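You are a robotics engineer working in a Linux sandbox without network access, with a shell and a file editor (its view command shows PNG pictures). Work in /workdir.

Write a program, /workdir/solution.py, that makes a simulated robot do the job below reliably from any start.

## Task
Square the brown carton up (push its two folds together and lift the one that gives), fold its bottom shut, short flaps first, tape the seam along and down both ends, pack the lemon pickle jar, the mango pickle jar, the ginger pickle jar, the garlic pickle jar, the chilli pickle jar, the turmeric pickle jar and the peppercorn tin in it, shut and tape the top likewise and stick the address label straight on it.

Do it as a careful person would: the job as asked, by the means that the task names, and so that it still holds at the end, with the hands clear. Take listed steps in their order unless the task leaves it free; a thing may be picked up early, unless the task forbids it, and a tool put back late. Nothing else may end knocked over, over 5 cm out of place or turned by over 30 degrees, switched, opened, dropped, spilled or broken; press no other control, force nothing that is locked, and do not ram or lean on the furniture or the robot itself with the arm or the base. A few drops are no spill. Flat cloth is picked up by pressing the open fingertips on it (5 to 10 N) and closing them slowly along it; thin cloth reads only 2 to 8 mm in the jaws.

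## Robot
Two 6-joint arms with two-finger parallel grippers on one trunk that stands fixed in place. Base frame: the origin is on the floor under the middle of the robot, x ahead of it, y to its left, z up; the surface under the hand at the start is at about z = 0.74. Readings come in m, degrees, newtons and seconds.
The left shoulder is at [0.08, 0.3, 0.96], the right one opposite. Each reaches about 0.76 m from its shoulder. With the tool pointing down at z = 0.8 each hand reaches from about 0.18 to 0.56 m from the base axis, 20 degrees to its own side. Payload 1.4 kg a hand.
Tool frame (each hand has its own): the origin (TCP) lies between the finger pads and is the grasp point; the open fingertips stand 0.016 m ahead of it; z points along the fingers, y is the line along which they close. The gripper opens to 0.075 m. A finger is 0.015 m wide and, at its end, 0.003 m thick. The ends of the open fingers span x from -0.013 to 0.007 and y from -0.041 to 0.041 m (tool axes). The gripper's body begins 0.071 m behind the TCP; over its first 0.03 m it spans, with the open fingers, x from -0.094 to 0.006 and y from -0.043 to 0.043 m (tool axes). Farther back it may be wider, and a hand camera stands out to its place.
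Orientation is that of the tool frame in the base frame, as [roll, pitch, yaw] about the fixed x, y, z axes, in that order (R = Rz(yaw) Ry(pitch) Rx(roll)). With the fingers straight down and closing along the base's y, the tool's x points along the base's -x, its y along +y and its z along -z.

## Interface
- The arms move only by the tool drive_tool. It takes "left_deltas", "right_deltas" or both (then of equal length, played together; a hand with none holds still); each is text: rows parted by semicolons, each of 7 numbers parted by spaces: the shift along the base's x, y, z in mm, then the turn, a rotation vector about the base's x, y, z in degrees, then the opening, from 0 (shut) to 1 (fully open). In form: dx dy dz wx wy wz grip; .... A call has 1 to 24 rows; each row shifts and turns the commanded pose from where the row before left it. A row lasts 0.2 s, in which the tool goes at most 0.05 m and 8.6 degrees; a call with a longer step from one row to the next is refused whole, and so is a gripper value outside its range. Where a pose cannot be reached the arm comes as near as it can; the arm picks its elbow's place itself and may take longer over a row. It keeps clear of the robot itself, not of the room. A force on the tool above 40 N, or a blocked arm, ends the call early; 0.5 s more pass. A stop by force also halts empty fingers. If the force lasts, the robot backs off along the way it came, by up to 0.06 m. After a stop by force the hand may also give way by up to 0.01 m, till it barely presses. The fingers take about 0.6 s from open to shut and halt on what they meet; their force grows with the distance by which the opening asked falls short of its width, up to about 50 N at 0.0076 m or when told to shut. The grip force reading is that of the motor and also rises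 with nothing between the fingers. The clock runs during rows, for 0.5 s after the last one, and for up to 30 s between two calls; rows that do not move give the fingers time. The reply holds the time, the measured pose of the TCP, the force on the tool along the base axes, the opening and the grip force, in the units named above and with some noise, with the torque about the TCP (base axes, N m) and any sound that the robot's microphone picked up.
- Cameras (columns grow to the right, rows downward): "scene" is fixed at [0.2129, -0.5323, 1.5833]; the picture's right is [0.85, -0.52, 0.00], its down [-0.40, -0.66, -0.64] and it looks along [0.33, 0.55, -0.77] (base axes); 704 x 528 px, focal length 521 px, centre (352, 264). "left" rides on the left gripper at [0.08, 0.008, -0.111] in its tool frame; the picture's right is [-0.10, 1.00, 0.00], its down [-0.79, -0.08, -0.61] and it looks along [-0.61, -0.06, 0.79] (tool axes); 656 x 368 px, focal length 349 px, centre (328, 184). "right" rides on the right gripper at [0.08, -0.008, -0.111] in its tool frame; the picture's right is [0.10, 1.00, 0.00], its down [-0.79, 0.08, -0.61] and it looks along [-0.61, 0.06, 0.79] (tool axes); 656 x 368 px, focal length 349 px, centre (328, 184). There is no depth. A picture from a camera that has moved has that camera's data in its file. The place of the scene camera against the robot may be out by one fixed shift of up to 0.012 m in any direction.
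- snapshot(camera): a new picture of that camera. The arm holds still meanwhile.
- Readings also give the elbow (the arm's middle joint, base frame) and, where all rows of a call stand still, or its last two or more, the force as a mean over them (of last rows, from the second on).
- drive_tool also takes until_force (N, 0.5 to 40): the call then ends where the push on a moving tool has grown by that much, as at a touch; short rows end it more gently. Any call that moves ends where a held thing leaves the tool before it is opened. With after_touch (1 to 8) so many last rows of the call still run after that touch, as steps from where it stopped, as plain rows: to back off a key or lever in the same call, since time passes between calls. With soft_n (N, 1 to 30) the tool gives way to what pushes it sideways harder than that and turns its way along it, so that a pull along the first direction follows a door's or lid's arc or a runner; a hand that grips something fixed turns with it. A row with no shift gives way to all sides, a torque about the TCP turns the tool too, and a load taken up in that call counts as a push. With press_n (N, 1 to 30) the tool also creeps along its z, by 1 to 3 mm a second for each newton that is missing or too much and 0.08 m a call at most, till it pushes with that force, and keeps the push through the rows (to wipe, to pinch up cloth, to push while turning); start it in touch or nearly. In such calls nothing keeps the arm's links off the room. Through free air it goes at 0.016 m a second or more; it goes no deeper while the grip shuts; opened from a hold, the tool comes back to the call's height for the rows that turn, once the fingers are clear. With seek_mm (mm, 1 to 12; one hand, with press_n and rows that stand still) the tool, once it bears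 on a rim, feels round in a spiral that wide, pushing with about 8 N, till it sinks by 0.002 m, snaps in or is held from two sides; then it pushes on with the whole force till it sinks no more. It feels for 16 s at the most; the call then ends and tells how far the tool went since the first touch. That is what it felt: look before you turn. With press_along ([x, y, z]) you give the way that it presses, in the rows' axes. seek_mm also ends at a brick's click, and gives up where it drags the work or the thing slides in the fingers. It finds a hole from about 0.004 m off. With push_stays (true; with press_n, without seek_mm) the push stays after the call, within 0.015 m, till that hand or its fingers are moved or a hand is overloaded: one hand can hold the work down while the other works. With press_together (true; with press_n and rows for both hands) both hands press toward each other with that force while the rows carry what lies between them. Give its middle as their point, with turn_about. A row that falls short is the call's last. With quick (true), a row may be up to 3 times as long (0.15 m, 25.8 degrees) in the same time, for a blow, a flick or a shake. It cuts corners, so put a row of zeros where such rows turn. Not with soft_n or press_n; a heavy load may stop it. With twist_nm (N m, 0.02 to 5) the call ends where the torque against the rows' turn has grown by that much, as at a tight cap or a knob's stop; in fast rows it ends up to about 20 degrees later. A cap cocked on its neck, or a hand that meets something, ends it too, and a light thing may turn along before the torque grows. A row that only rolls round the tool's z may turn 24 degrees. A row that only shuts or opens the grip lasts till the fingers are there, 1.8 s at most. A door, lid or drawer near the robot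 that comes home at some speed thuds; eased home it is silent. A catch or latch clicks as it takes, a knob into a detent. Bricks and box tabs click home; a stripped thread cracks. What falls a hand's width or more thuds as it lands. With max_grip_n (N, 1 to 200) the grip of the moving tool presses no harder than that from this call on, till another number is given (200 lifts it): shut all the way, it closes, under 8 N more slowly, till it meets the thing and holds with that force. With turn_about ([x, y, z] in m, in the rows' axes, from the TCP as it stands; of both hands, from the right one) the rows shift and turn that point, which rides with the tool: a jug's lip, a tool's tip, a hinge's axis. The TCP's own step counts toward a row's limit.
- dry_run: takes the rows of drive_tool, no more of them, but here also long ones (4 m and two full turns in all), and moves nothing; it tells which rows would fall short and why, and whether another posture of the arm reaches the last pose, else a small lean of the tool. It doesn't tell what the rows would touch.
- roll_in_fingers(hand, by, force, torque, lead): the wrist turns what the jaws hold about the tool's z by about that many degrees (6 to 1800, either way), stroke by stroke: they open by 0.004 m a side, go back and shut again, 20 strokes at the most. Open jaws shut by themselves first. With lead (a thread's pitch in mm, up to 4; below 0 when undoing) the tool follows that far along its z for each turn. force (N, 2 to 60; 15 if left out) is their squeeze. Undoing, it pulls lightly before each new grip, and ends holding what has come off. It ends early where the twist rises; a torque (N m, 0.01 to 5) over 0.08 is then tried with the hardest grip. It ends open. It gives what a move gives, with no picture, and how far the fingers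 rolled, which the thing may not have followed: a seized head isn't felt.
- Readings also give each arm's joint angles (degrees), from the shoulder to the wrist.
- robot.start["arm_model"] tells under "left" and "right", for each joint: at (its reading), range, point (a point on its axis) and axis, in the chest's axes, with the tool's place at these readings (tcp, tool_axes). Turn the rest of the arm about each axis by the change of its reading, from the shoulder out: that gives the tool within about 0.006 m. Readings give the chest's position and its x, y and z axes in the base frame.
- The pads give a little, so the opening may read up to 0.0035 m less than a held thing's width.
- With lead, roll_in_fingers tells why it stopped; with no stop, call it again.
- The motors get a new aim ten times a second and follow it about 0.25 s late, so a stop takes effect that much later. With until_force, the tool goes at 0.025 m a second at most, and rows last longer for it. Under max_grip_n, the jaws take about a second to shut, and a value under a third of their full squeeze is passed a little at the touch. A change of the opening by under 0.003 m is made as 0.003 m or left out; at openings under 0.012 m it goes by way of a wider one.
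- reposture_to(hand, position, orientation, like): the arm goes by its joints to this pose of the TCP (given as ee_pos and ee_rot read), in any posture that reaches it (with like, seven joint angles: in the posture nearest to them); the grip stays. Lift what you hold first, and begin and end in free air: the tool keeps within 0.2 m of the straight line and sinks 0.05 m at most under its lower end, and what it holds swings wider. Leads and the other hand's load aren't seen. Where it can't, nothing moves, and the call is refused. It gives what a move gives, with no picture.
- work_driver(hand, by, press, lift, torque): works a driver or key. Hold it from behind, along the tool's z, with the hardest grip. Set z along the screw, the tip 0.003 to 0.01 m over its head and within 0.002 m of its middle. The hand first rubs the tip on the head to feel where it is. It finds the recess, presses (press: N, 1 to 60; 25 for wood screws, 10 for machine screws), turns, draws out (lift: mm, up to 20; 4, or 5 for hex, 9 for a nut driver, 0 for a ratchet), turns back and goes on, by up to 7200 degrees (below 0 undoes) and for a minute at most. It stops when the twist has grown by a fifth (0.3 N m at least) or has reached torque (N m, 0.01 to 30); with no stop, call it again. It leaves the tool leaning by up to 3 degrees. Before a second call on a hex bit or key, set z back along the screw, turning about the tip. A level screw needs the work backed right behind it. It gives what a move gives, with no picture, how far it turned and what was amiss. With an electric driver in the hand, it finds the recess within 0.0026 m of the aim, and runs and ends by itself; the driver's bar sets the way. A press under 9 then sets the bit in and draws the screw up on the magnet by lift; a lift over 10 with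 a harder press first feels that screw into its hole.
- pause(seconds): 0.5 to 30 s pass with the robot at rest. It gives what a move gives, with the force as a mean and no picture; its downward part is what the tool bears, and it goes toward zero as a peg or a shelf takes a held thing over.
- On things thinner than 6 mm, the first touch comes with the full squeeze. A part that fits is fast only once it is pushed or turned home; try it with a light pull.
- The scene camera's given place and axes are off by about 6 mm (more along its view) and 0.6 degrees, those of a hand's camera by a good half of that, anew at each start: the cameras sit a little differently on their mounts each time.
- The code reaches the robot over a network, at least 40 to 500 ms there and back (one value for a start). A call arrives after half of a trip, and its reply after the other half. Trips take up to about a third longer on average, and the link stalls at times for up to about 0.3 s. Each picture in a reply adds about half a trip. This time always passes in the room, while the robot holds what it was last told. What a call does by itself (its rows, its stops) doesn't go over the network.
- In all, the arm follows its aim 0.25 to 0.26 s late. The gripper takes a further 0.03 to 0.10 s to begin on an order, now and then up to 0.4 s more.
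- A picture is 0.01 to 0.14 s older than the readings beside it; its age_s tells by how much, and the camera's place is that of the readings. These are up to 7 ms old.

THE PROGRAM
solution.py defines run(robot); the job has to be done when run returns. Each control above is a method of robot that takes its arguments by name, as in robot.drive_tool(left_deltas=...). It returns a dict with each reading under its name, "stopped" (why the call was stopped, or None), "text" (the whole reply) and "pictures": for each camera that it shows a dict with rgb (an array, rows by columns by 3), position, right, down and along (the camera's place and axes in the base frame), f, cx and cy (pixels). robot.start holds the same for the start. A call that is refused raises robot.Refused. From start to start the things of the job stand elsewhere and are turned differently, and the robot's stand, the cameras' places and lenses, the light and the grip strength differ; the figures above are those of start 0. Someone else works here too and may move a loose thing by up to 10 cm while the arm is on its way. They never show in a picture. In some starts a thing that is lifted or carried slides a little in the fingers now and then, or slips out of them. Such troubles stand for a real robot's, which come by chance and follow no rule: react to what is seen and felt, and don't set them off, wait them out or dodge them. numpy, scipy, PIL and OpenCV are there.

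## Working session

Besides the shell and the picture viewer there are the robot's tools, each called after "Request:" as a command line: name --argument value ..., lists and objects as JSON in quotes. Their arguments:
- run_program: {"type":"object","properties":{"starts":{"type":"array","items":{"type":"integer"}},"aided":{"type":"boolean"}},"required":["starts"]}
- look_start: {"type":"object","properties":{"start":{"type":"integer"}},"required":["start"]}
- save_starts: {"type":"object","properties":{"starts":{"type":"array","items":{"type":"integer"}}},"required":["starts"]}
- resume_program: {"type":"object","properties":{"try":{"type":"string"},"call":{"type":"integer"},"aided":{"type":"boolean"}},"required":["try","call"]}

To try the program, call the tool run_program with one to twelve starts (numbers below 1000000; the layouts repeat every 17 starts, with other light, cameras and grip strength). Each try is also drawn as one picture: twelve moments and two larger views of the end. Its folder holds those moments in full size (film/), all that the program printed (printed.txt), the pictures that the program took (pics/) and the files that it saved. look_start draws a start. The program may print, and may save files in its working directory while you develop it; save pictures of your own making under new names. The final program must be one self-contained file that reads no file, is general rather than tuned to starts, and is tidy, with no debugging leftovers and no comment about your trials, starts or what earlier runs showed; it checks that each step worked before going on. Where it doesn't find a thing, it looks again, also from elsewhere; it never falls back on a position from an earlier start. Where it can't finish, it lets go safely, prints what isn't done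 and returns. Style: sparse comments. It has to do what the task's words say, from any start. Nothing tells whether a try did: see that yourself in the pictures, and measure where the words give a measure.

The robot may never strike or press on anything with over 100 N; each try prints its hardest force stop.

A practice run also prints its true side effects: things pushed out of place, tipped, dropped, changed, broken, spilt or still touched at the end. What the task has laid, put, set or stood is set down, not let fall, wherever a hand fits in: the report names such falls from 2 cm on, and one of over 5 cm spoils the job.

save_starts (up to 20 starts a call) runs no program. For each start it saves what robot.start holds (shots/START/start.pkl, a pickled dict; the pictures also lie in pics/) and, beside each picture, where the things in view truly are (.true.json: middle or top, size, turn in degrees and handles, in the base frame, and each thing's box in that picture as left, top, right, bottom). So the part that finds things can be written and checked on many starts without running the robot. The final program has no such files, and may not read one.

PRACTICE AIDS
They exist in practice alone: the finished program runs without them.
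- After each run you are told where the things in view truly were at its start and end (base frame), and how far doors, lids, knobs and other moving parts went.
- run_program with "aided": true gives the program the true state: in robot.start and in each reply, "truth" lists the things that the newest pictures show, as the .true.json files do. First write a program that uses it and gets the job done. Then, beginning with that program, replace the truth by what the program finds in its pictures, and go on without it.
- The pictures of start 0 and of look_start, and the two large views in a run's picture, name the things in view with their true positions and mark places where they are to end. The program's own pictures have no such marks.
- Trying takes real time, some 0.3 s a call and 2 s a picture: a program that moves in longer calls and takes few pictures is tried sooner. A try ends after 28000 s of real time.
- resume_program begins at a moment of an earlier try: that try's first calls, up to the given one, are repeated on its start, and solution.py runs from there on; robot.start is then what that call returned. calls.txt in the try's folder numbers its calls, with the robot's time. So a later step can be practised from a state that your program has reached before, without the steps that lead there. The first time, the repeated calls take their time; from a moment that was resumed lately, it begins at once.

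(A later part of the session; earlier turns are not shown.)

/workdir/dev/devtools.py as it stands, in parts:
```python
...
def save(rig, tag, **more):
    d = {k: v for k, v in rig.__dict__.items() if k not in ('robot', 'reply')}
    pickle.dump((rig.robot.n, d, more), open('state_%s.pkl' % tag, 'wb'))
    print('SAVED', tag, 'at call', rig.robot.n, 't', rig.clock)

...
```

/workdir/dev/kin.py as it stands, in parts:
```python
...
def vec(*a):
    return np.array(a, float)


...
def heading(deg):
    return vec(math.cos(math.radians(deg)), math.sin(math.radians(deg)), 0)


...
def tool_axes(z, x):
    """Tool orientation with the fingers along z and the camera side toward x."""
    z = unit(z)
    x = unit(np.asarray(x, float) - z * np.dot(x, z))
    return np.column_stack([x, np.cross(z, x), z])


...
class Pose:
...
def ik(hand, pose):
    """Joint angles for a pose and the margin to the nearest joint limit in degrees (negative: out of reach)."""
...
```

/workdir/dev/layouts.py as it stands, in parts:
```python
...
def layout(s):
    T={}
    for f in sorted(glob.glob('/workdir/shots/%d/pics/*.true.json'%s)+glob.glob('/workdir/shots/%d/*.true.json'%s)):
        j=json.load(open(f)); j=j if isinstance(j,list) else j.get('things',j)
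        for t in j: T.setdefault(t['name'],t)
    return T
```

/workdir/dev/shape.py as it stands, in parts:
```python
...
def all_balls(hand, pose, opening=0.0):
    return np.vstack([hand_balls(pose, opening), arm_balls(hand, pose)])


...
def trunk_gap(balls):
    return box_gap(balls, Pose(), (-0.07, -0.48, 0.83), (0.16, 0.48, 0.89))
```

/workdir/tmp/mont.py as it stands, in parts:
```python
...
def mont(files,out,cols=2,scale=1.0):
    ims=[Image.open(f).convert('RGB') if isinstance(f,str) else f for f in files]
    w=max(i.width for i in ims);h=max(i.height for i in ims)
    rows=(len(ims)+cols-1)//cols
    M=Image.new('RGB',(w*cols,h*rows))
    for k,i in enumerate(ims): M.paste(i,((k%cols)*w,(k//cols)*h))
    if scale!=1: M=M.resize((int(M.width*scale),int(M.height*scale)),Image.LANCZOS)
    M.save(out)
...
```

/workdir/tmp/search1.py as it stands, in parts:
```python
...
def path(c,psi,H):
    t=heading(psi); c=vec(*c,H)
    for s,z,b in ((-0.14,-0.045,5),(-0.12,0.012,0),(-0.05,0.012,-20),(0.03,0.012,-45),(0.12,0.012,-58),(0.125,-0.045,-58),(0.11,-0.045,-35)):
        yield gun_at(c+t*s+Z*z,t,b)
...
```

```bash
cd /workdir; cat dev/motion.py; cat dev/devtools.py; cat dev/shape.py; cat dev/layouts.py
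```

```text
from kin import *
import re


class Trouble(Exception):
    pass


class Camera:
    def __init__(self, shot, pose=None):
        self.rgb = shot['rgb']
        self.f, self.cx, self.cy = shot['f'], shot['cx'], shot['cy']
        axes = np.column_stack([shot['right'], shot['down'], shot['along']])
        self.pose = pose or Pose(shot['position'], Rotation.from_matrix(axes).as_matrix())

    def project(self, pts):
        c = (np.asarray(pts, float) - self.pose.p) @ self.pose.r
        z = np.maximum(c[..., 2], 1e-4)
        return np.stack([self.cx + self.f * c[..., 0] / z, self.cy + self.f * c[..., 1] / z], -1) - 0.5

    def rays(self, uv):
        uv = np.asarray(uv, float) + 0.5
        d = np.stack([(uv[..., 0] - self.cx) / self.f, (uv[..., 1] - self.cy) / self.f, np.ones(uv.shape[:-1])], -1)
        return d @ self.pose.r.T

    def on_plane(self, uv, z):
        d = self.rays(uv)
        return self.pose.p + d * ((z - self.pose.p[2]) / d[..., 2])[..., None]


class Rig:
    """Both arms: readings, the commanded poses and motion along paths."""

    def __init__(self, robot):
        self.robot = robot
        self.pose, self.q, self.force, self.moment, self.width, self.squeeze = {}, {}, {}, {}, {}, {}
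        self.read(robot.start)
        self.aim = dict(self.pose)
        self.grip = {h: min(1.0, self.width[h] / 0.0745) for h in (L, R)}

    def read(self, reply):
        self.reply = reply
        if 'clock' not in reply:
            return
        self.clock = reply['clock']
        for h in (L, R):
            self.pose[h] = Pose(reply[h + '_ee_pos'], Rotation.from_euler('xyz', reply[h + '_ee_rot'], degrees=True).as_matrix())
            self.q[h] = joints_from_reading(h, reply[h + '_joint angles'])
            self.force[h] = np.array(reply.get(h + '_mean force', reply[h + '_wrist_force']), float)
            self.moment[h] = np.array(reply[h + '_moment'], float)
            self.width[h] = reply[h + '_width']
            self.squeeze[h] = reply[h + '_gripper_force']

    def call(self, name, **args):
        reply = getattr(self.robot, name)(**args)
        self.read(reply)
        return reply

    def look(self, camera):
        return Camera(self.call('snapshot', camera=camera)['pictures'][camera])

    def play(self, paths, **options):
        """Plays lists of (pose, grip), one entry a row; returns why it stopped, or None."""
        n = max(len(p) for p in paths.values())
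        paths = {h: list(p) + [p[-1]] * (n - len(p)) for h, p in paths.items()}
        for h, path in paths.items():
            for pose, _ in path:
                q, margin = ik(h, pose)
                if margin < 0:
                    raise Trouble('the %s hand cannot reach %s %s' % (h, pose, np.round(q)))
        for i in range(0, n, 24):
            args, part = {}, {h: [(self.aim[h], self.grip[h])] + path[i:i + 24] for h, path in paths.items()}
            for h, path in part.items():
                rows = []
                for (at, _), (pose, grip) in zip(path, path[1:]):
                    step = np.r_[(pose.p - at.p) * 1000, np.degrees(rlog(pose.r @ at.r.T))]
                    rows.append(' '.join('%.3f' % v for v in step) + ' %.4f' % grip)
                args[h + '_deltas'] = ';'.join(rows)
            reply = self.call('drive_tool', **args, **options)
            row = re.search(r'row (\d+)', reply['stopped'] or '')
            for h, path in part.items():
                self.aim[h], self.grip[h] = path[-1]
                if row:
                    k = min(int(row.group(1)), len(path) - 1)
                    a, b = path[k - 1][0], path[k][0]
                    d = b.p - a.p
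                    t = (self.pose[h].p - a.p) @ d / (d @ d) if d @ d > 1e-8 else 1.0
                    self.aim[h] = Pose(a.p + t * d, a.toward(b, min(1.0, max(0.0, t))).r)
                    self.grip[h] = path[k][1]
                if np.linalg.norm(self.aim[h].p - self.pose[h].p) > 0.012 and reply['stopped']:
                    self.aim[h] = self.pose[h]
            if reply['stopped']:
                return reply['stopped']
            for h in paths:
                if any(key.startswith(h + ' hand out of reach') for key in reply):
                    raise Trouble('the %s hand fell short' % h)
        return None

    def place(self, hand, pose):
        """Goes to a pose given outright, which also brings the commanded pose back in step."""
        self.call('reposture_to', hand=hand, position=[float(v) for v in pose.p],
                  orientation=[float(v) for v in Rotation.from_matrix(pose.r).as_euler('xyz', degrees=True)],
                  like=[float(v) for v in reading_from_joints(hand, ik(hand, pose)[0])])
        self.aim[hand] = pose

    def go(self, targets, speed=0.2, turn=38.0, grip=None, rest=0, **options):
        """Straight moves through each hand's list of poses, in step with one another."""
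        targets = {h: [t] if isinstance(t, Pose) else list(t) for h, t in targets.items()}
        legs = max(len(t) for t in targets.values())
        paths = {h: [] for h in targets}
        grips = {h: (grip or {}).get(h, self.grip[h]) for h in targets}
        at = {h: self.aim[h] for h in targets}
        for k in range(legs):
            to = {h: t[min(k, len(t) - 1)] for h, t in targets.items()}
            n = max(1, max(math.ceil(max(np.linalg.norm(to[h].p - at[h].p) / speed, angle_between(to[h].r, at[h].r) / turn) / 0.2 - 1e-6) for h in to))
            for h in to:
                paths[h] += [(at[h].toward(to[h], (i + 1) / n), grips[h]) for i in range(n)]
            at = to
        for h in paths:
            paths[h] += [paths[h][-1]] * rest
        return self.play(paths, **options)

    def swing(self, targets, grip=None, speed=0.22, **options):
        """Moves through each hand's list of poses with the joints turning evenly."""
        paths = {}
        for h, poses in targets.items():
            g = (grip or {}).get(h, self.grip[h])
            q, paths[h] = ik(h, self.aim[h])[0], []
            for pose in [poses] if isinstance(poses, Pose) else poses:
                to = ik(h, pose)[0]
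                fine = [fk(h, q + (to - q) * t) for t in np.linspace(0, 1, 25)]
                worst = max(max(np.linalg.norm(a.p - b.p) / speed, angle_between(a.r, b.r) / 41.0) for a, b in zip(fine, fine[1:]))
                n = max(1, math.ceil(worst * 24 / 0.2), math.ceil(np.abs(to - q).max() / 12))
                paths[h] += [(fk(h, q + (to - q) * (i + 1) / n), g) for i in range(n)]
                q = to
        return self.play(paths, **options)

    def jaws(self, grips, **options):
        return self.play({h: [(self.aim[h], g)] for h, g in grips.items()}, **options)
import pickle, os, time, sys
import numpy as np
from kin import *
np.set_printoptions(precision=4, suppress=True, linewidth=170)

class Spy:
    """Development wrapper: numbers calls, logs replies."""
    def __init__(self, robot, n=0):
        self._r = robot; self.n = n; self.start = robot.start; self.Refused = robot.Refused; self.truth = {}
        self.log = open('log.pkl', 'ab'); self.hook = None
        self._t(robot.start)
    def _t(self, r):
        self.seen = {t['name']: t for t in r.get('truth', [])}
        self.truth.update(self.seen)
    def __getattr__(self, name):
        def f(**a):
            try:
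                r = getattr(self._r, name)(**a)
            except self.Refused as e:
                print('REFUSED', name, e); raise
            self.n += 1
            self._t(r)
            rr = {k: v for k, v in r.items() if k != 'pictures'}
            rr['cams'] = {c: {k: v for k, v in p.items() if k != 'rgb'} for c, p in r.get('pictures', {}).items()}
            pickle.dump((self.n, name, a, rr), self.log); self.log.flush()
            extra = {k: v for k, v in r.items() if not any(k.endswith(s) for s in ('_ee_pos','_ee_rot','_wrist_force','_moment','_width','_gripper_force','_joint angles','_elbow','mean force',"z of")) and k not in ('text','truth','pictures','clock','chest position','chest axes','taken','stopped')}
            extra = {k: v for k, v in extra.items() if not k.startswith('stop')}
            st = r.get('stopped')
            if st and 'as much as was asked' in st: st = None
            if st or extra: print('  [%d %s] %s %s' % (self.n, name, (st or '')[:150], str(extra)[:250] if extra else ''))
            return r
        return f

def show(rig, tag='', hands=(L, R)):
    for h in hands:
        e = rig.pose[h].p - rig.aim[h].p
        print('#%d t%.0f %s %s p%s err%s %.1fdeg F%s M%s w%.4f g%.1f' % (rig.robot.n, rig.clock, tag, h[0], np.round(rig.pose[h].p, 4), np.round(e * 1000, 1), angle_between(rig.pose[h].r, rig.aim[h].r), np.round(rig.force[h],1), np.round(rig.moment[h],2), rig.width[h], rig.squeeze[h]))

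def cart(spy):
    s = ''
    for n, t in spy.seen.items():
        if n == 'brown carton': s += ' C%s yaw%s tilt%s' % (t['centre'], t['yaw'], t['tilt'])
        elif 'now' in t: s += ' %s=%s' % (n.replace('brown carton ', '').replace(' flap', '').replace(' ','_'), t['now'])
    return s

def save(rig, tag, **more):
    d = {k: v for k, v in rig.__dict__.items() if k not in ('robot', 'reply')}
    pickle.dump((rig.robot.n, d, more), open('state_%s.pkl' % tag, 'wb'))
    print('SAVED', tag, 'at call', rig.robot.n, 't', rig.clock)

def load(cls, robot, run, tag):
    n, d, more = pickle.load(open('/workdir/runs/%s/state_%s.pkl' % (run, tag), 'rb'))
    rig = cls.__new__(cls); rig.__dict__.update(d); rig.robot = Spy(robot, n); rig.reply = robot.start
    return rig, more

def ang(g, tag, cam='scene'):
    g.look(cam); s = g.robot.seen
    w = [t['now'] if 'back' not in n else round(180 - t['now'], 1) for n, t in s.items() if 'wall' in n][:1]
    c = s.get('brown carton', {})
    print(tag, 'walls', w, c.get('centre'), c.get('yaw'), c.get('tilt'), ' '.join('%s=%s' % (n.split()[2][0] + n.split()[3][0], t['now']) for n, t in sorted(s.items()) if 'flap' in n))
from kin import *


def _finger_balls(opening):
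    balls = []
    for side in (-1, 1):
        for back, reach, rib in ((0.002, 0.008, 0.003), (0.015, 0.014, 0.005), (0.03, 0.023, 0.008), (0.045, 0.035, 0.012), (0.06, 0.052, 0.016), (0.078, 0.08, 0.02)):
            r = rib / 2 + 0.001
            for x in np.linspace(0.007 - r, -reach + r, 2 + int(reach / 0.02)):
                balls.append((x, side * (opening / 2 + rib / 2), 0.016 - back, r))
    return balls


_BODY = [(x, y, -0.086, 0.016) for x in (-0.009, -0.044, -0.079) for y in (-0.03, 0, 0.03)]
_BODY += [(-0.044, 0, z, 0.036) for z in (-0.11, -0.14, -0.166)]
_BODY += [(0.02, 0, -0.11, 0.008), (0.045, 0, -0.11, 0.008), (0.08, 0, -0.111, 0.02)]


def hand_balls(pose, opening):
    """Balls (x, y, z, radius) that cover the gripper and its camera."""
    b = np.array(_finger_balls(opening) + _BODY)
    return np.column_stack([pose @ b[:, :3], b[:, 3]])


def arm_balls(hand, pose):
    p = chain(hand, ik(hand, pose)[0])[1]
    balls = [(*(p[1] + (p[2] - p[1]) * t), 0.045) for t in (0.3, 0.55, 0.8, 1.0)]
    balls += [(*(p[2] + (p[3] - p[2]) * t), 0.04) for t in (0.25, 0.5, 0.75)]
    return np.array(balls + [(*p[3], 0.045), (*(p[3] + p[4]) / 2, 0.045), (*p[4], 0.05)])


def all_balls(hand, pose, opening=0.0):
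    return np.vstack([hand_balls(pose, opening), arm_balls(hand, pose)])


def gap(a, b):
    return (np.linalg.norm(a[:, None, :3] - b[None, :, :3], axis=2) - a[:, None, 3] - b[None, :, 3]).min()


def box_gap(balls, frame, low, high):
    p = frame.inv() @ balls[:, :3]
    d = np.maximum(np.asarray(low) - p, p - np.asarray(high))
    return (np.linalg.norm(np.maximum(d, 0), axis=1) + np.minimum(d.max(1), 0) - balls[:, 3]).min()


def trunk_gap(balls):
    return box_gap(balls, Pose(), (-0.07, -0.48, 0.83), (0.16, 0.48, 0.89))
import json,glob,math,numpy as np
def layout(s):
    T={}
    for f in sorted(glob.glob('/workdir/shots/%d/pics/*.true.json'%s)+glob.glob('/workdir/shots/%d/*.true.json'%s)):
        j=json.load(open(f)); j=j if isinstance(j,list) else j.get('things',j)
        for t in j: T.setdefault(t['name'],t)
    return T
```

```bash
cd /workdir; cat solution.py; cat dev/viz.py; cat tmp/m.sh; cat tmp/mont.py
```

```text
import sys; sys.path.insert(0,'/workdir/dev')
from motion import *
from devtools import *
def run(robot):
    g=Rig(Spy(robot,50))
    g.place(L,g.pose[L]); g.place(R,g.pose[R].shifted((0,-0.05,0)))
    def poses(c,yaw,roll,gap,F=0):
        u=rot(Z,yaw)@Y
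        return {h:loaded(h,tip_pose(c+SIDE[h]*u*(0.112+gap),palm(h,yaw,roll)),-SIDE[h]*u*F) for h in (L,R)}
    c=vec(0.389,0.02,0.823); yaw=-3
    a=poses(c+vec(0,0,0.1),yaw,5,0.04); b=poses(c,yaw,5,0.025)
    g.swing(a,grip={L:0,R:0}); g.go(b,rest=1); show(g,'pre')
    g.go(poses(c,yaw,5,0,6),speed=0.05,rest=2); show(g,'pinch'); ang(g,'pinch')
    save(g,'pinch')
    def carry(c0,c1,y0,y1,r0,r1,n):
        w=[poses(c0+(c1-c0)*t,y0+(y1-y0)*t,r0+(r1-r0)*t,0,6) for t in np.linspace(0,1,n+1)[1:]]
        g.go({h:[x[h] for x in w] for h in (L,R)},rest=2); show(g,'carry'); ang(g,'carry')
    c1=vec(0.389,0.02,0.90); c2=vec(0.39,0.0,0.95); c3=vec(0.39,-0.06,0.95); c4=vec(0.39,-0.06,0.903)
    carry(c,c1,yaw,yaw,5,35,6); carry(c1,c2,yaw,0,35,95,9); carry(c2,c3,0,0,95,95,3); carry(c3,c4,0,0,95,95,5)
    g.go(poses(c4,0,95,0.03),speed=0.05); ang(g,'free')
    save(g,'up')
import json,sys,pickle
sys.path.insert(0,'/workdir/tmp')
from motion import *
from PIL import Image,ImageDraw
from mont import mont
np.set_printoptions(precision=4,suppress=True,linewidth=170)
def cam(path):
    path=path.replace('.png','')
    j=json.load(open(path+'.json'));j['rgb']=np.array(Image.open(path+'.png').convert('RGB'))
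    return Camera(j)
def ortho(c,x0,x1,y0,y1,z,res=0.0005,grid=0.02,gamma=0.7):
    xs=np.arange(x1,x0,-res);ys=np.arange(y1,y0,-res)
    P=np.stack([xs[:,None]+0*ys,ys+0*xs[:,None],np.full((len(xs),len(ys)),z)],-1)
    uv=c.project(P).astype(np.float32)
    im=cv2.remap(c.rgb,uv[...,0],uv[...,1],cv2.INTER_CUBIC)
    im=Image.fromarray((255*(im/255.)**gamma).astype(np.uint8));d=ImageDraw.Draw(im,'RGBA')
    if grid:
        for x in np.arange(np.ceil(x0/grid)*grid,x1,grid): d.line([(0,(x1-x)/res),(im.width,(x1-x)/res)],fill=(0,255,255,70));d.text((0,(x1-x)/res),'%.2f'%x,fill=(0,0,255,255))
        for y in np.arange(np.ceil(y0/grid)*grid,y1,grid): d.line([((y1-y)/res,0),((y1-y)/res,im.height)],fill=(0,255,255,70));d.text(((y1-y)/res,0),'%.2f'%y,fill=(0,0,255,255))
    return im
def log(run):
    out=[];f=open('/workdir/runs/%s/log.pkl'%run,'rb')
    while True:
        try: out.append(pickle.load(f))
        except EOFError: return out
#!/bin/bash
# usage: m.sh run cols scale idx...  (idx = indices into sorted pics excluding 000_)
run=$(ls -d /workdir/runs/$1*); cols=$2; sc=$3; shift 3
python - "$run" "$cols" "$sc" "$@" <<'P'
import sys,glob
sys.path.insert(0,'/workdir/tmp')
from mont import mont
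run=sys.argv[1]
fs=sorted(f for f in glob.glob(run+'/pics/*.png') if '/000_' not in f)
sel=[fs[int(i)] for i in sys.argv[4:]] or fs
print(len(fs),[f.split('/')[-1] for f in sel])
mont(sel,'/workdir/tmp/m.png',int(sys.argv[2]),float(sys.argv[3]))
P
import sys
from PIL import Image
def mont(files,out,cols=2,scale=1.0):
    ims=[Image.open(f).convert('RGB') if isinstance(f,str) else f for f in files]
    w=max(i.width for i in ims);h=max(i.height for i in ims)
    rows=(len(ims)+cols-1)//cols
    M=Image.new('RGB',(w*cols,h*rows))
    for k,i in enumerate(ims): M.paste(i,((k%cols)*w,(k//cols)*h))
    if scale!=1: M=M.resize((int(M.width*scale),int(M.height*scale)),Image.LANCZOS)
    M.save(out)
if __name__=='__main__':
    mont(sys.argv[4:],sys.argv[1],int(sys.argv[2]),float(sys.argv[3]))
```

```bash
cd /workdir; ls start0 start0/pics shots shots/6 shots/6/* | head -80; python - <<'P'
import sys; sys.path.insert(0,'dev')
from layouts import layout
T=layout(6)
for n,t in T.items(): print(t)
P
```

```text
shots/6/start.pkl

shots:
0
1
10
11
12
13
14
15
16
2
3
4
5
6
7
8
9

shots/6:
pics
start.pkl

shots/6/pics:
000_left.json
000_left.png
000_left.true.json
000_right.json
000_right.png
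000_right.true.json
000_scene.json
000_scene.png
000_scene.true.json

start0:
pics

start0/pics:
000_left.json
000_left.png
000_right.json
000_right.png
000_scene.json
000_scene.png
{'name': 'brown carton', 'centre': [0.435, 0.03, 0.742], 'size': [0.22, 0.096, 0.004], 'yaw': -90.0, 'tilt': 0, 'foot_top_z': [0.74, 0.743], 'box': [72, 130, 219, 158]}
{'name': 'lemon pickle jar', 'centre': [0.26, 0.24, 0.775], 'size': [0.05, 0.05, 0.07], 'yaw': -124.0, 'tilt': 0, 'foot_top_z': [0.74, 0.81], 'box': [231, 0, 301, 39]}
{'name': 'brown carton inside', 'top': [0.393, 0.03, 0.823], 'size': [0.208, 0.148], 'yaw': -90.0}
{'name': 'mango pickle jar', 'centre': [0.376, 0.186, 0.775], 'size': [0.05, 0.05, 0.07], 'yaw': -51.0, 'tilt': 0, 'foot_top_z': [0.74, 0.81], 'box': [217, 95, 275, 171]}
{'name': 'ginger pickle jar', 'centre': [0.609, 0.344, 0.775], 'size': [0.05, 0.05, 0.07], 'yaw': -44.0, 'tilt': 0, 'foot_top_z': [0.74, 0.81], 'box': [387, 227, 432, 287]}
{'name': 'garlic pickle jar', 'centre': [0.402, 0.403, 0.775], 'size': [0.05, 0.05, 0.07], 'yaw': 85.0, 'tilt': 0, 'foot_top_z': [0.74, 0.81], 'box': [431, 83, 502, 157]}
{'name': 'chilli pickle jar', 'centre': [0.565, 0.22, 0.775], 'size': [0.05, 0.05, 0.07], 'yaw': 149.0, 'tilt': 0, 'foot_top_z': [0.74, 0.81], 'box': [297, 218, 335, 280]}
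{'name': 'turmeric pickle jar', 'centre': [0.604, 0.131, 0.775], 'size': [0.05, 0.05, 0.07], 'yaw': -24.0, 'tilt': 0, 'foot_top_z': [0.74, 0.81], 'box': [243, 245, 278, 305]}
{'name': 'peppercorn tin', 'centre': [0.643, 0.263, 0.766], 'size': [0.043, 0.043, 0.052], 'yaw': 78.0, 'tilt': 0, 'foot_top_z': [0.74, 0.792], 'box': [338, 250, 370, 296]}
{'name': 'address label', 'centre': [0.65, -0.31, 0.815], 'size': [0.076, 0.114, 0.0], 'yaw': -90.0, 'tilt': 0, 'foot_top_z': [0.814, 0.816], 'box': [0, 349, 31, 368]}
{'name': 'brown carton back bottom flap', 'centre': [0.346, -0.13, 0.751], 'handles': [[0.314, -0.166, 0.751]], 'moves': 'turns', 'axis': [0.0, -1.0, 0.0], 'pivot': [0.387, -0.13, 0.751], 'now': 0.0, 'shut_open': [90.0, 0.0], 'box': [0, 92, 72, 172]}
{'name': 'brown carton front bottom flap', 'centre': [0.346, 0.03, 0.742], 'handles': [[0.314, 0.066, 0.742]], 'moves': 'turns', 'axis': [0.0, 1.0, 0.0], 'pivot': [0.387, 0.03, 0.742], 'now': 0.0, 'shut_open': [90.0, 0.0], 'box': [0, 60, 212, 156]}
{'name': 'brown carton left bottom flap', 'centre': [0.35, 0.06, 0.748], 'handles': [[0.318, 0.034, 0.749]], 'moves': 'turns', 'axis': [0.0, -1.0, 0.03], 'pivot': [0.391, 0.06, 0.748], 'now': 0.0, 'shut_open': [90.0, 0.0], 'box': [29, 65, 213, 162]}
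{'name': 'brown carton right bottom flap', 'centre': [0.35, -0.16, 0.745], 'handles': [[0.318, -0.134, 0.744]], 'moves': 'turns', 'axis': [0.0, 1.0, -0.03], 'pivot': [0.391, -0.16, 0.745], 'now': -0.0, 'shut_open': [90.0, 0.0]}
{'name': 'brown carton back wall', 'centre': [0.435, -0.13, 0.751], 'moves': 'turns', 'axis': [-1.0, 0.0, 0.0], 'pivot': [0.435, -0.24, 0.749], 'now': 178.0, 'shut_open': [90.0, 0.0], 'box': [0, 158, 122, 238]}
{'name': 'brown carton left wall', 'centre': [0.435, 0.06, 0.748], 'moves': 'turns', 'axis': [-1.0, 0.0, 0.0], 'pivot': [0.435, -0.02, 0.749], 'now': 2.0, 'shut_open': [90.0, 0.0], 'box': [77, 135, 220, 218]}
```

View /workdir/start0/pics/000_scene.png

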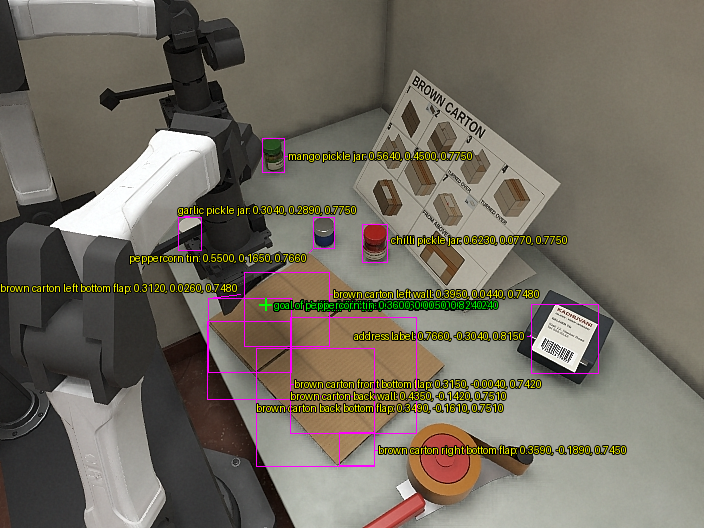

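```bash
cd /workdir; for d in runs/00[2-9]* runs/01[0-2]*; do echo $d $(ls $d/pics/*.png | xargs -n1 basename | tr '\n' ' '); done; ls pics tmp
```

```text
runs/002_start6 000_left.png 000_right.png 000_scene.png
runs/003_start6 000_left.png 000_right.png 000_scene.png 004_right.png 005_scene.png
runs/004_start6 000_left.png 000_right.png 000_scene.png 002_right.png 008_right.png 010_right.png 013_right.png 016_right.png 018_right.png 022_left.png 023_right.png 024_scene.png 026_left.png 027_right.png 030_left.png
runs/005_start6 000_left.png 000_right.png 000_scene.png 003_left.png 004_right.png 009_left.png 010_right.png 013_left.png 014_right.png 016_scene.png 018_scene.png 020_scene.png 022_scene.png 024_scene.png 025_left.png 026_right.png
runs/006_start6 011_right.png 017_right.png 019_right.png 021_right.png 024_right.png 027_right.png 028_left.png
runs/007_start6 012_right.png 014_right.png 017_right.png 019_right.png 021_right.png 024_right.png 026_right.png 028_right.png 029_left.png 031_scene.png
runs/008_start6 012_right.png 020_right.png 031_right.png 037_right.png 038_left.png 040_scene.png
runs/009_start6 000_left.png 000_right.png 000_scene.png 009_left.png 011_left.png 013_left.png 016_left.png 018_left.png 020_left.png 023_left.png 025_left.png 028_left.png 031_left.png
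runs/010_start6 000_left.png 000_right.png 000_scene.png 004_left.png 006_left.png 009_left.png 012_left.png
runs/011_start6 021_left.png 023_left.png 026_left.png 028_left.png 030_left.png 033_left.png 035_left.png 037_left.png 040_left.png
runs/012_start6 000_left.png 000_right.png 000_scene.png 010_scene.png 011_left.png 012_right.png 014_scene.png 015_right.png 017_scene.png 019_scene.png 021_scene.png 022_right.png 023_left.png 025_scene.png
pics:

tmp:
a.png
b.png
c.png
d.png
m.png
m.sh
mont.py
search1.py
```

```bash
cd /workdir; bash tmp/m.sh 004 3 0.75 0 1 2 3 4 5 6 7 8 9 10 11
```

```text
12 ['002_right.png', '008_right.png', '010_right.png', '013_right.png', '016_right.png', '018_right.png', '022_left.png', '023_right.png', '024_scene.png', '026_left.png', '027_right.png', '030_left.png']
```

View /workdir/tmp/m.png

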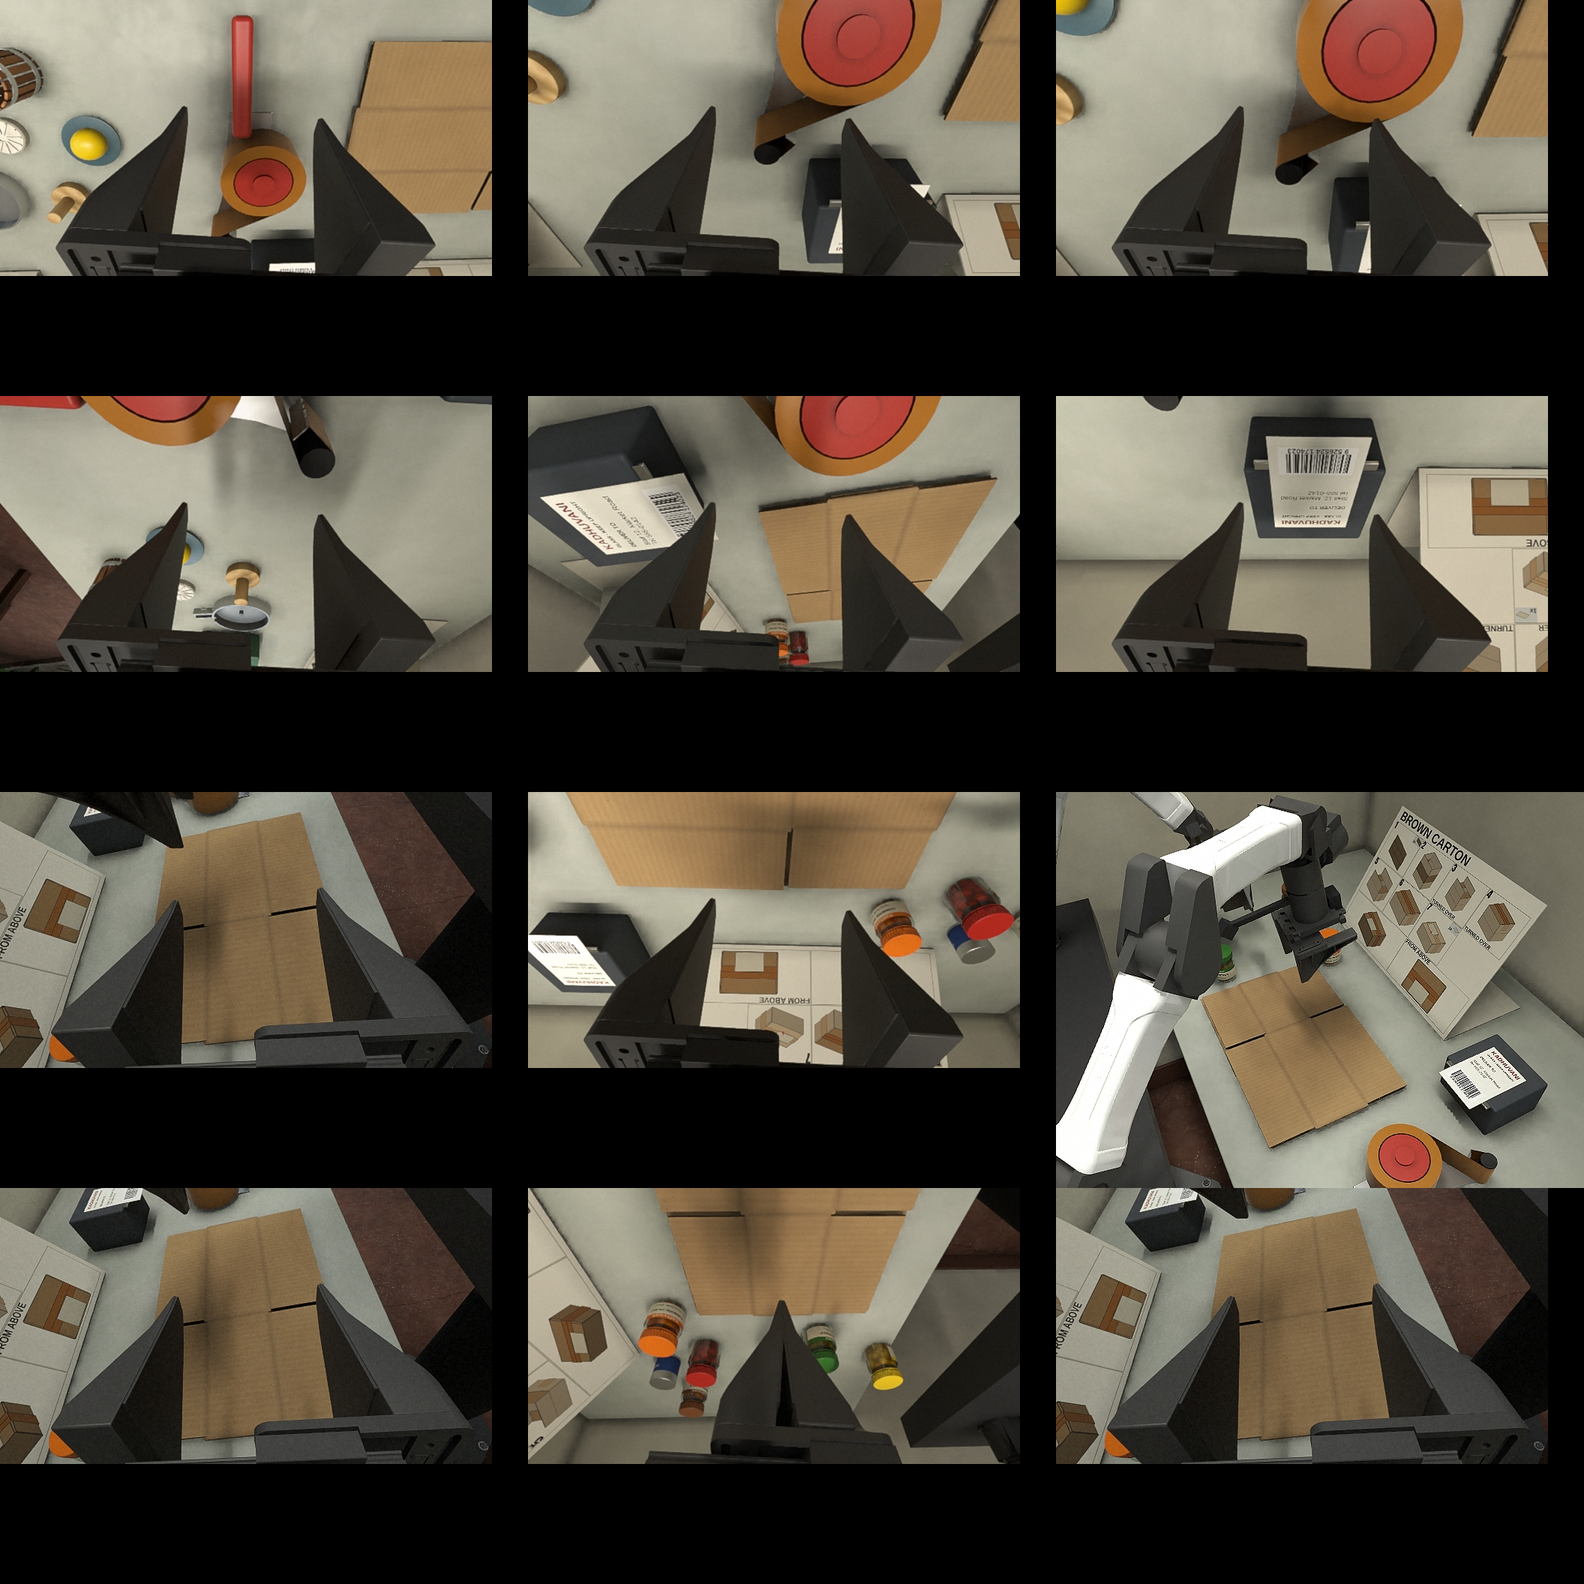

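```bash
cd /workdir; python - <<'P'
import sys; sys.path.insert(0,'tmp')
from mont import mont
from PIL import Image
a=Image.open('runs/004_start6/pics/024_scene.png').crop((380,10,670,340)).resize((1015,1155),Image.LANCZOS); a.save('tmp/a.png')
fs=['runs/004_start6/pics/008_right.png','runs/004_start6/pics/013_right.png','runs/004_start6/pics/002_right.png', 'runs/004_start6/pics/010_right.png']
mont(fs,'tmp/b.png',2,1.2)
P
```

```text
(no output)
```

View /workdir/tmp/a.png

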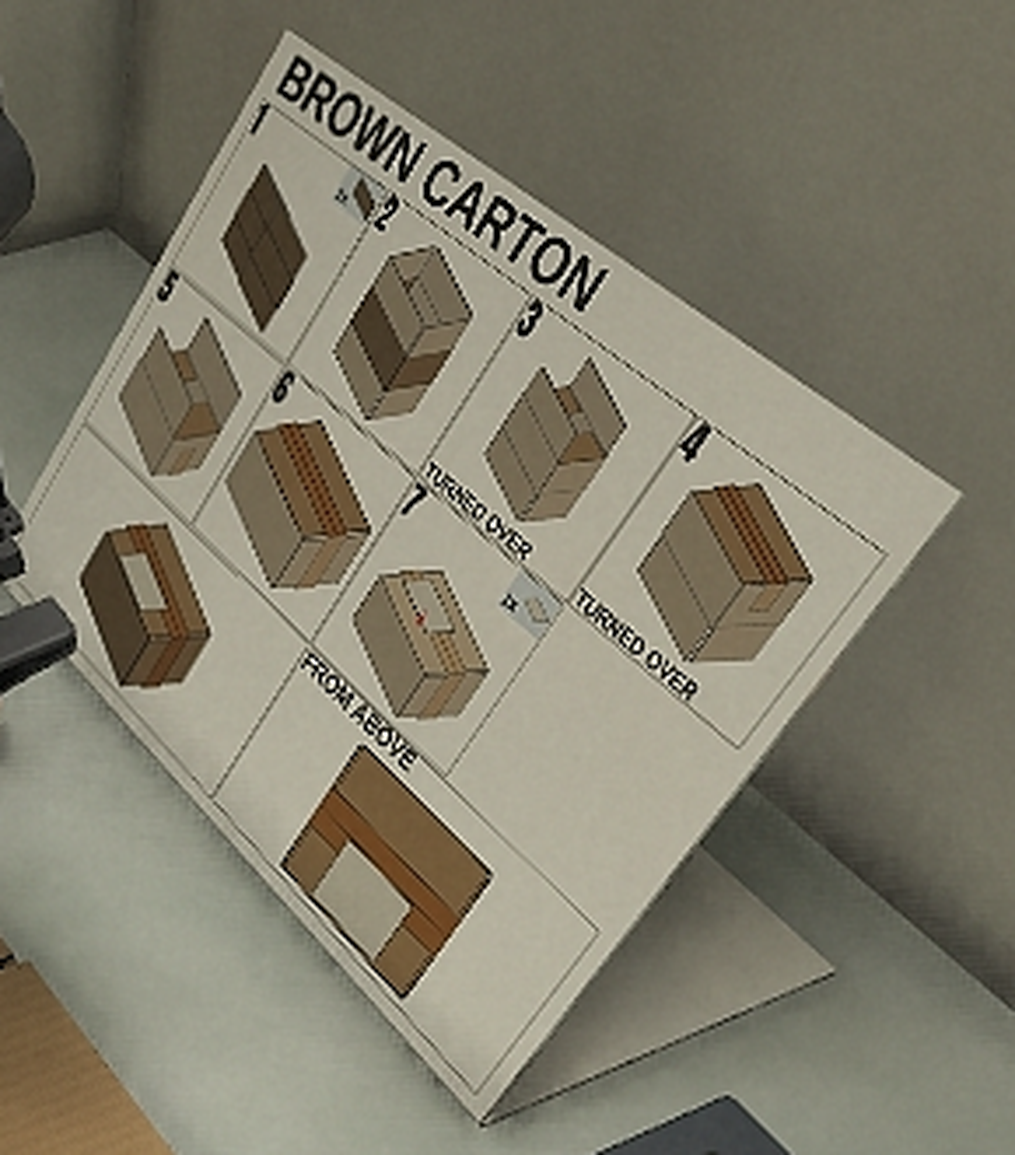

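View /workdir/tmp/b.png

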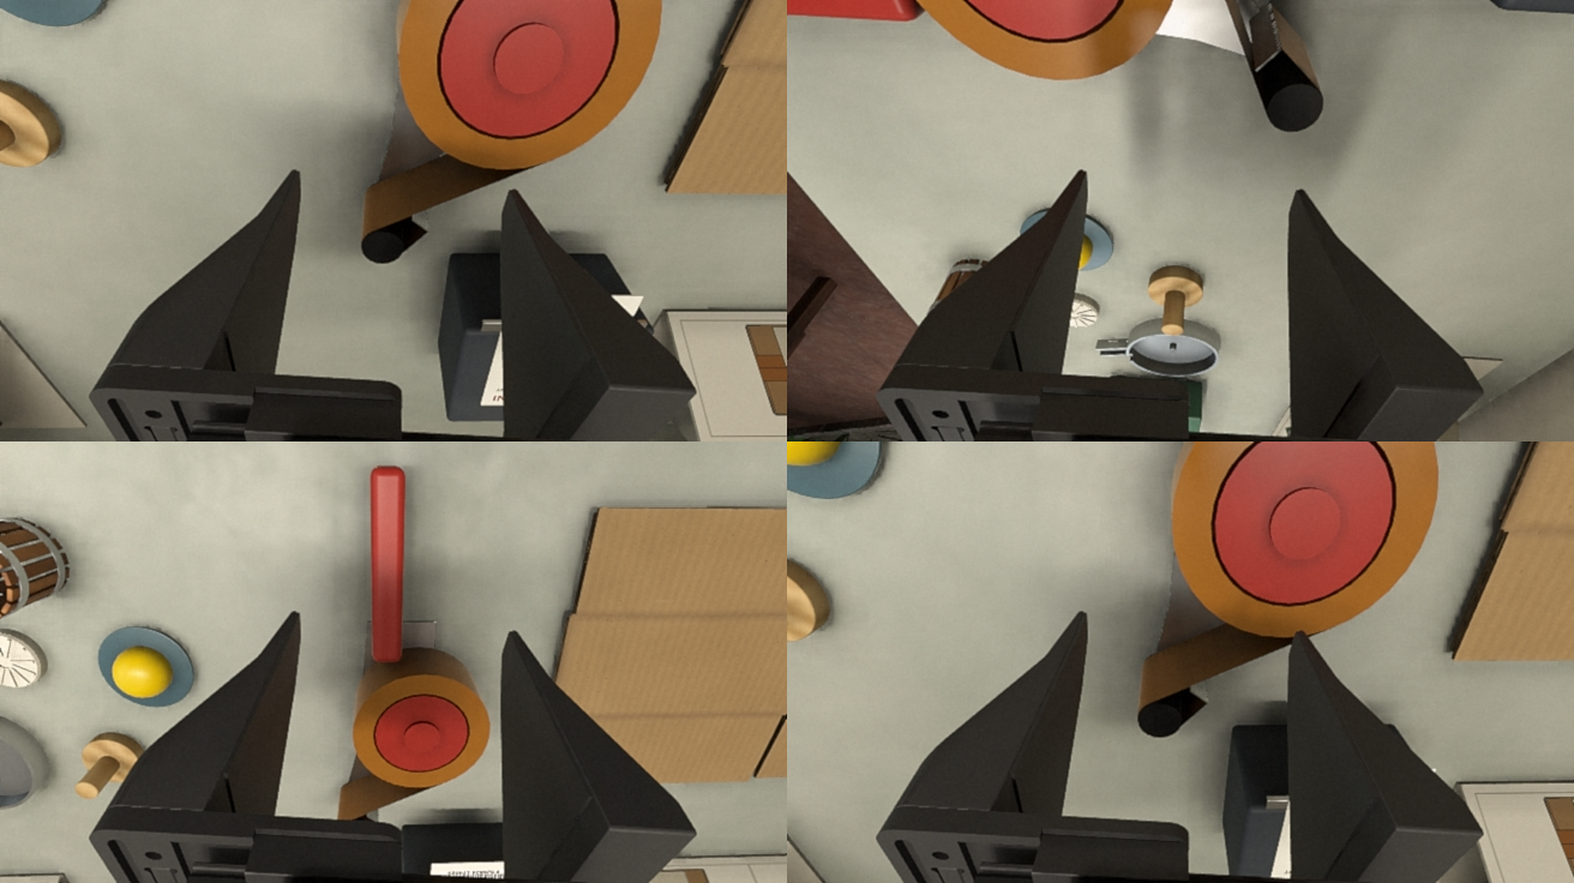

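```bash
cd /workdir; cat > dev/gun.py <<'P'
from kin import *
ROLLER = vec(0.234, -0.033, 0)
ROLLER_R = 0.0125

def gun_axes(travel, tilt):
    t = heading(travel); b = math.radians(tilt)
    gx = -Z * math.cos(b) + t * math.sin(b); gy = -(t * math.cos(b) + Z * math.sin(b))
    return np.column_stack([gx, gy, np.cross(gx, gy)])

def gun_at(point, travel, tilt):
    r = gun_axes(travel, tilt)
    return Pose(np.asarray(point) - r @ ROLLER, r)

def grasp(along, slant, reverse, side=1, deep=0.002):
    """The tool's pose in the gun's frame."""
    s = math.radians(slant)
    return Pose((along, 0, -side * deep), tool_axes(vec(math.sin(s), 0, -side * math.cos(s)), X if reverse else -X))

def gun_balls(g):
    b = [(x, 0, 0, 0.018) for x in (-0.045, -0.015, 0.015, 0.05)]
    b += [(0.128 + 0.03 * math.cos(a), 0.025 + 0.03 * math.sin(a), 0, 0.032) for a in np.arange(6) * math.pi / 3]
    b += [(0.2, -0.015, 0, 0.03), (0.234, -0.033, 0.014, 0.016), (0.234, -0.033, -0.014, 0.016)]
    b = np.array(b)
    return np.column_stack([g @ b[:, :3], b[:, 3]])
P
cat > tmp/search2.py <<'P'
import sys; sys.path.insert(0,'/workdir/dev')
from gun import *; from shape import *
import itertools
def path(c,top,tr,b0=0,b1=-55):
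    t=heading(tr); c=vec(c[0],c[1],top)
    return [gun_at(c-t*0.135-Z*0.055,tr,b0),gun_at(c-t*0.12+Z*0.02,tr,b0),gun_at(c+Z*0.0125,tr,(b0+b1)/2),gun_at(c+t*0.125+Z*0.01,tr,b1),gun_at(c+t*0.125-Z*0.06,tr,b1),gun_at(c+t*0.13-Z*0.06,tr,-30)]
for rev,side in ((1,1),(0,1),(1,-1),(0,-1)):
  for sl in (0,20,40):
    G=grasp(0.052 if rev else 0.025,sl,rev,side)
    for tr in range(0,360,15):
        out=[]
        for top in (0.836,0.916):
            best=(-99,)
            for cx in np.arange(0.34,0.57,0.03):
                for cy in np.arange(-0.2,0.21,0.04):
                    m=99; P=path((cx,cy),top,tr)
                    for g in P:
                        m=min(m,ik(R,g@G)[1])
                        if m<max(best[0],0): break
                    else:
                        tg=min(trunk_gap(np.vstack([all_balls(R,g@G,0.02)[:-7],gun_balls(g)])) for g in P)
                        if tg>0.015 and m>best[0]: best=(round(m),round(cx,2),round(cy,2),round(tg,3))
            out.append(best)
            if best[0]<5: break
        if out[0][0]>=5: print('rev',rev,'side',side,'slant',sl,'travel',tr,[tuple(float(x) for x in o) for o in out])
P
time python tmp/search2.py
```

```text
rev 1 side 1 slant 0 travel 75 [(16.0, 0.52, -0.2, 0.051), (21.0, 0.49, -0.2, 0.069)]
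rev 1 side 1 slant 0 travel 90 [(21.0, 0.55, -0.2, 0.067), (38.0, 0.55, -0.2, 0.078)]
rev 1 side 1 slant 0 travel 105 [(25.0, 0.55, -0.08, 0.063), (42.0, 0.55, -0.12, 0.082)]
rev 1 side 1 slant 0 travel 120 [(33.0, 0.55, 0.0, 0.066), (43.0, 0.52, 0.0, 0.08)]
rev 1 side 1 slant 0 travel 135 [(37.0, 0.52, 0.12, 0.021), (40.0, 0.49, 0.08, 0.083)]
rev 1 side 1 slant 0 travel 150 [(13.0, 0.55, 0.08, 0.034), (42.0, 0.37, 0.2, 0.032)]
rev 1 side 1 slant 20 travel 90 [(21.0, 0.52, -0.2, 0.067), (16.0, 0.46, -0.2, 0.082)]
rev 1 side 1 slant 20 travel 105 [(33.0, 0.55, -0.2, 0.081), (33.0, 0.55, -0.2, 0.089)]
rev 1 side 1 slant 20 travel 120 [(42.0, 0.55, -0.16, 0.089), (37.0, 0.49, -0.2, 0.101)]
rev 1 side 1 slant 20 travel 135 [(41.0, 0.49, -0.04, 0.035), (38.0, 0.46, -0.08, 0.071)]
rev 1 side 1 slant 20 travel 150 [(23.0, 0.49, -0.04, 0.017), (37.0, 0.4, -0.04, 0.055)]
rev 1 side 1 slant 40 travel 105 [(20.0, 0.43, -0.2, 0.056), (3.0, 0.46, -0.2, 0.076)]
rev 1 side 1 slant 40 travel 120 [(26.0, 0.49, -0.2, 0.065), (22.0, 0.43, -0.2, 0.085)]
rev 1 side 1 slant 40 travel 135 [(13.0, 0.49, -0.08, 0.034), (21.0, 0.37, -0.16, 0.057)]
rev 1 side -1 slant 0 travel 270 [(10.0, 0.55, -0.2, 0.085), (27.0, 0.55, -0.2, 0.097)]
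rev 1 side -1 slant 0 travel 285 [(24.0, 0.55, -0.2, 0.074), (37.0, 0.55, -0.2, 0.086)]
rev 1 side -1 slant 0 travel 300 [(30.0, 0.55, 0.08, 0.069), (43.0, 0.55, -0.04, 0.08)]
rev 1 side -1 slant 0 travel 315 [(37.0, 0.49, 0.12, 0.062), (43.0, 0.46, 0.12, 0.08)]
rev 1 side -1 slant 0 travel 330 [(30.0, 0.4, 0.16, 0.018), (43.0, 0.34, 0.2, 0.017)]
rev 1 side -1 slant 20 travel 240 [(8.0, 0.52, -0.2, 0.067), (11.0, 0.34, -0.2, 0.043)]
rev 1 side -1 slant 20 travel 255 [(28.0, 0.55, -0.2, 0.086), (26.0, 0.46, -0.2, 0.097)]
rev 1 side -1 slant 20 travel 270 [(40.0, 0.55, -0.16, 0.09), (38.0, 0.49, -0.16, 0.1)]
rev 1 side -1 slant 20 travel 285 [(40.0, 0.55, -0.08, 0.082), (37.0, 0.4, -0.04, 0.1)]
rev 1 side -1 slant 20 travel 300 [(40.0, 0.49, 0.04, 0.08), (37.0, 0.34, 0.04, 0.062)]
rev 1 side -1 slant 20 travel 315 [(38.0, 0.37, 0.12, 0.016), (34.0, 0.34, 0.08, 0.032)]
rev 1 side -1 slant 20 travel 330 [(9.0, 0.4, 0.04, 0.018), (24.0, 0.34, 0.08, 0.017)]
rev 1 side -1 slant 40 travel 255 [(26.0, 0.43, -0.2, 0.056), (14.0, 0.37, -0.2, 0.084)]
rev 1 side -1 slant 40 travel 270 [(26.0, 0.52, -0.2, 0.087), (22.0, 0.43, -0.2, 0.099)]
rev 1 side -1 slant 40 travel 285 [(26.0, 0.46, -0.08, 0.09), (22.0, 0.4, -0.12, 0.098)]
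rev 1 side -1 slant 40 travel 300 [(25.0, 0.43, 0.0, 0.082), (22.0, 0.34, -0.04, 0.062)]
rev 1 side -1 slant 40 travel 315 [(21.0, 0.37, 0.08, 0.023), (13.0, 0.34, 0.04, 0.032)]
real	0m11.167s
user	0m11.054s
sys	0m0.124s
```

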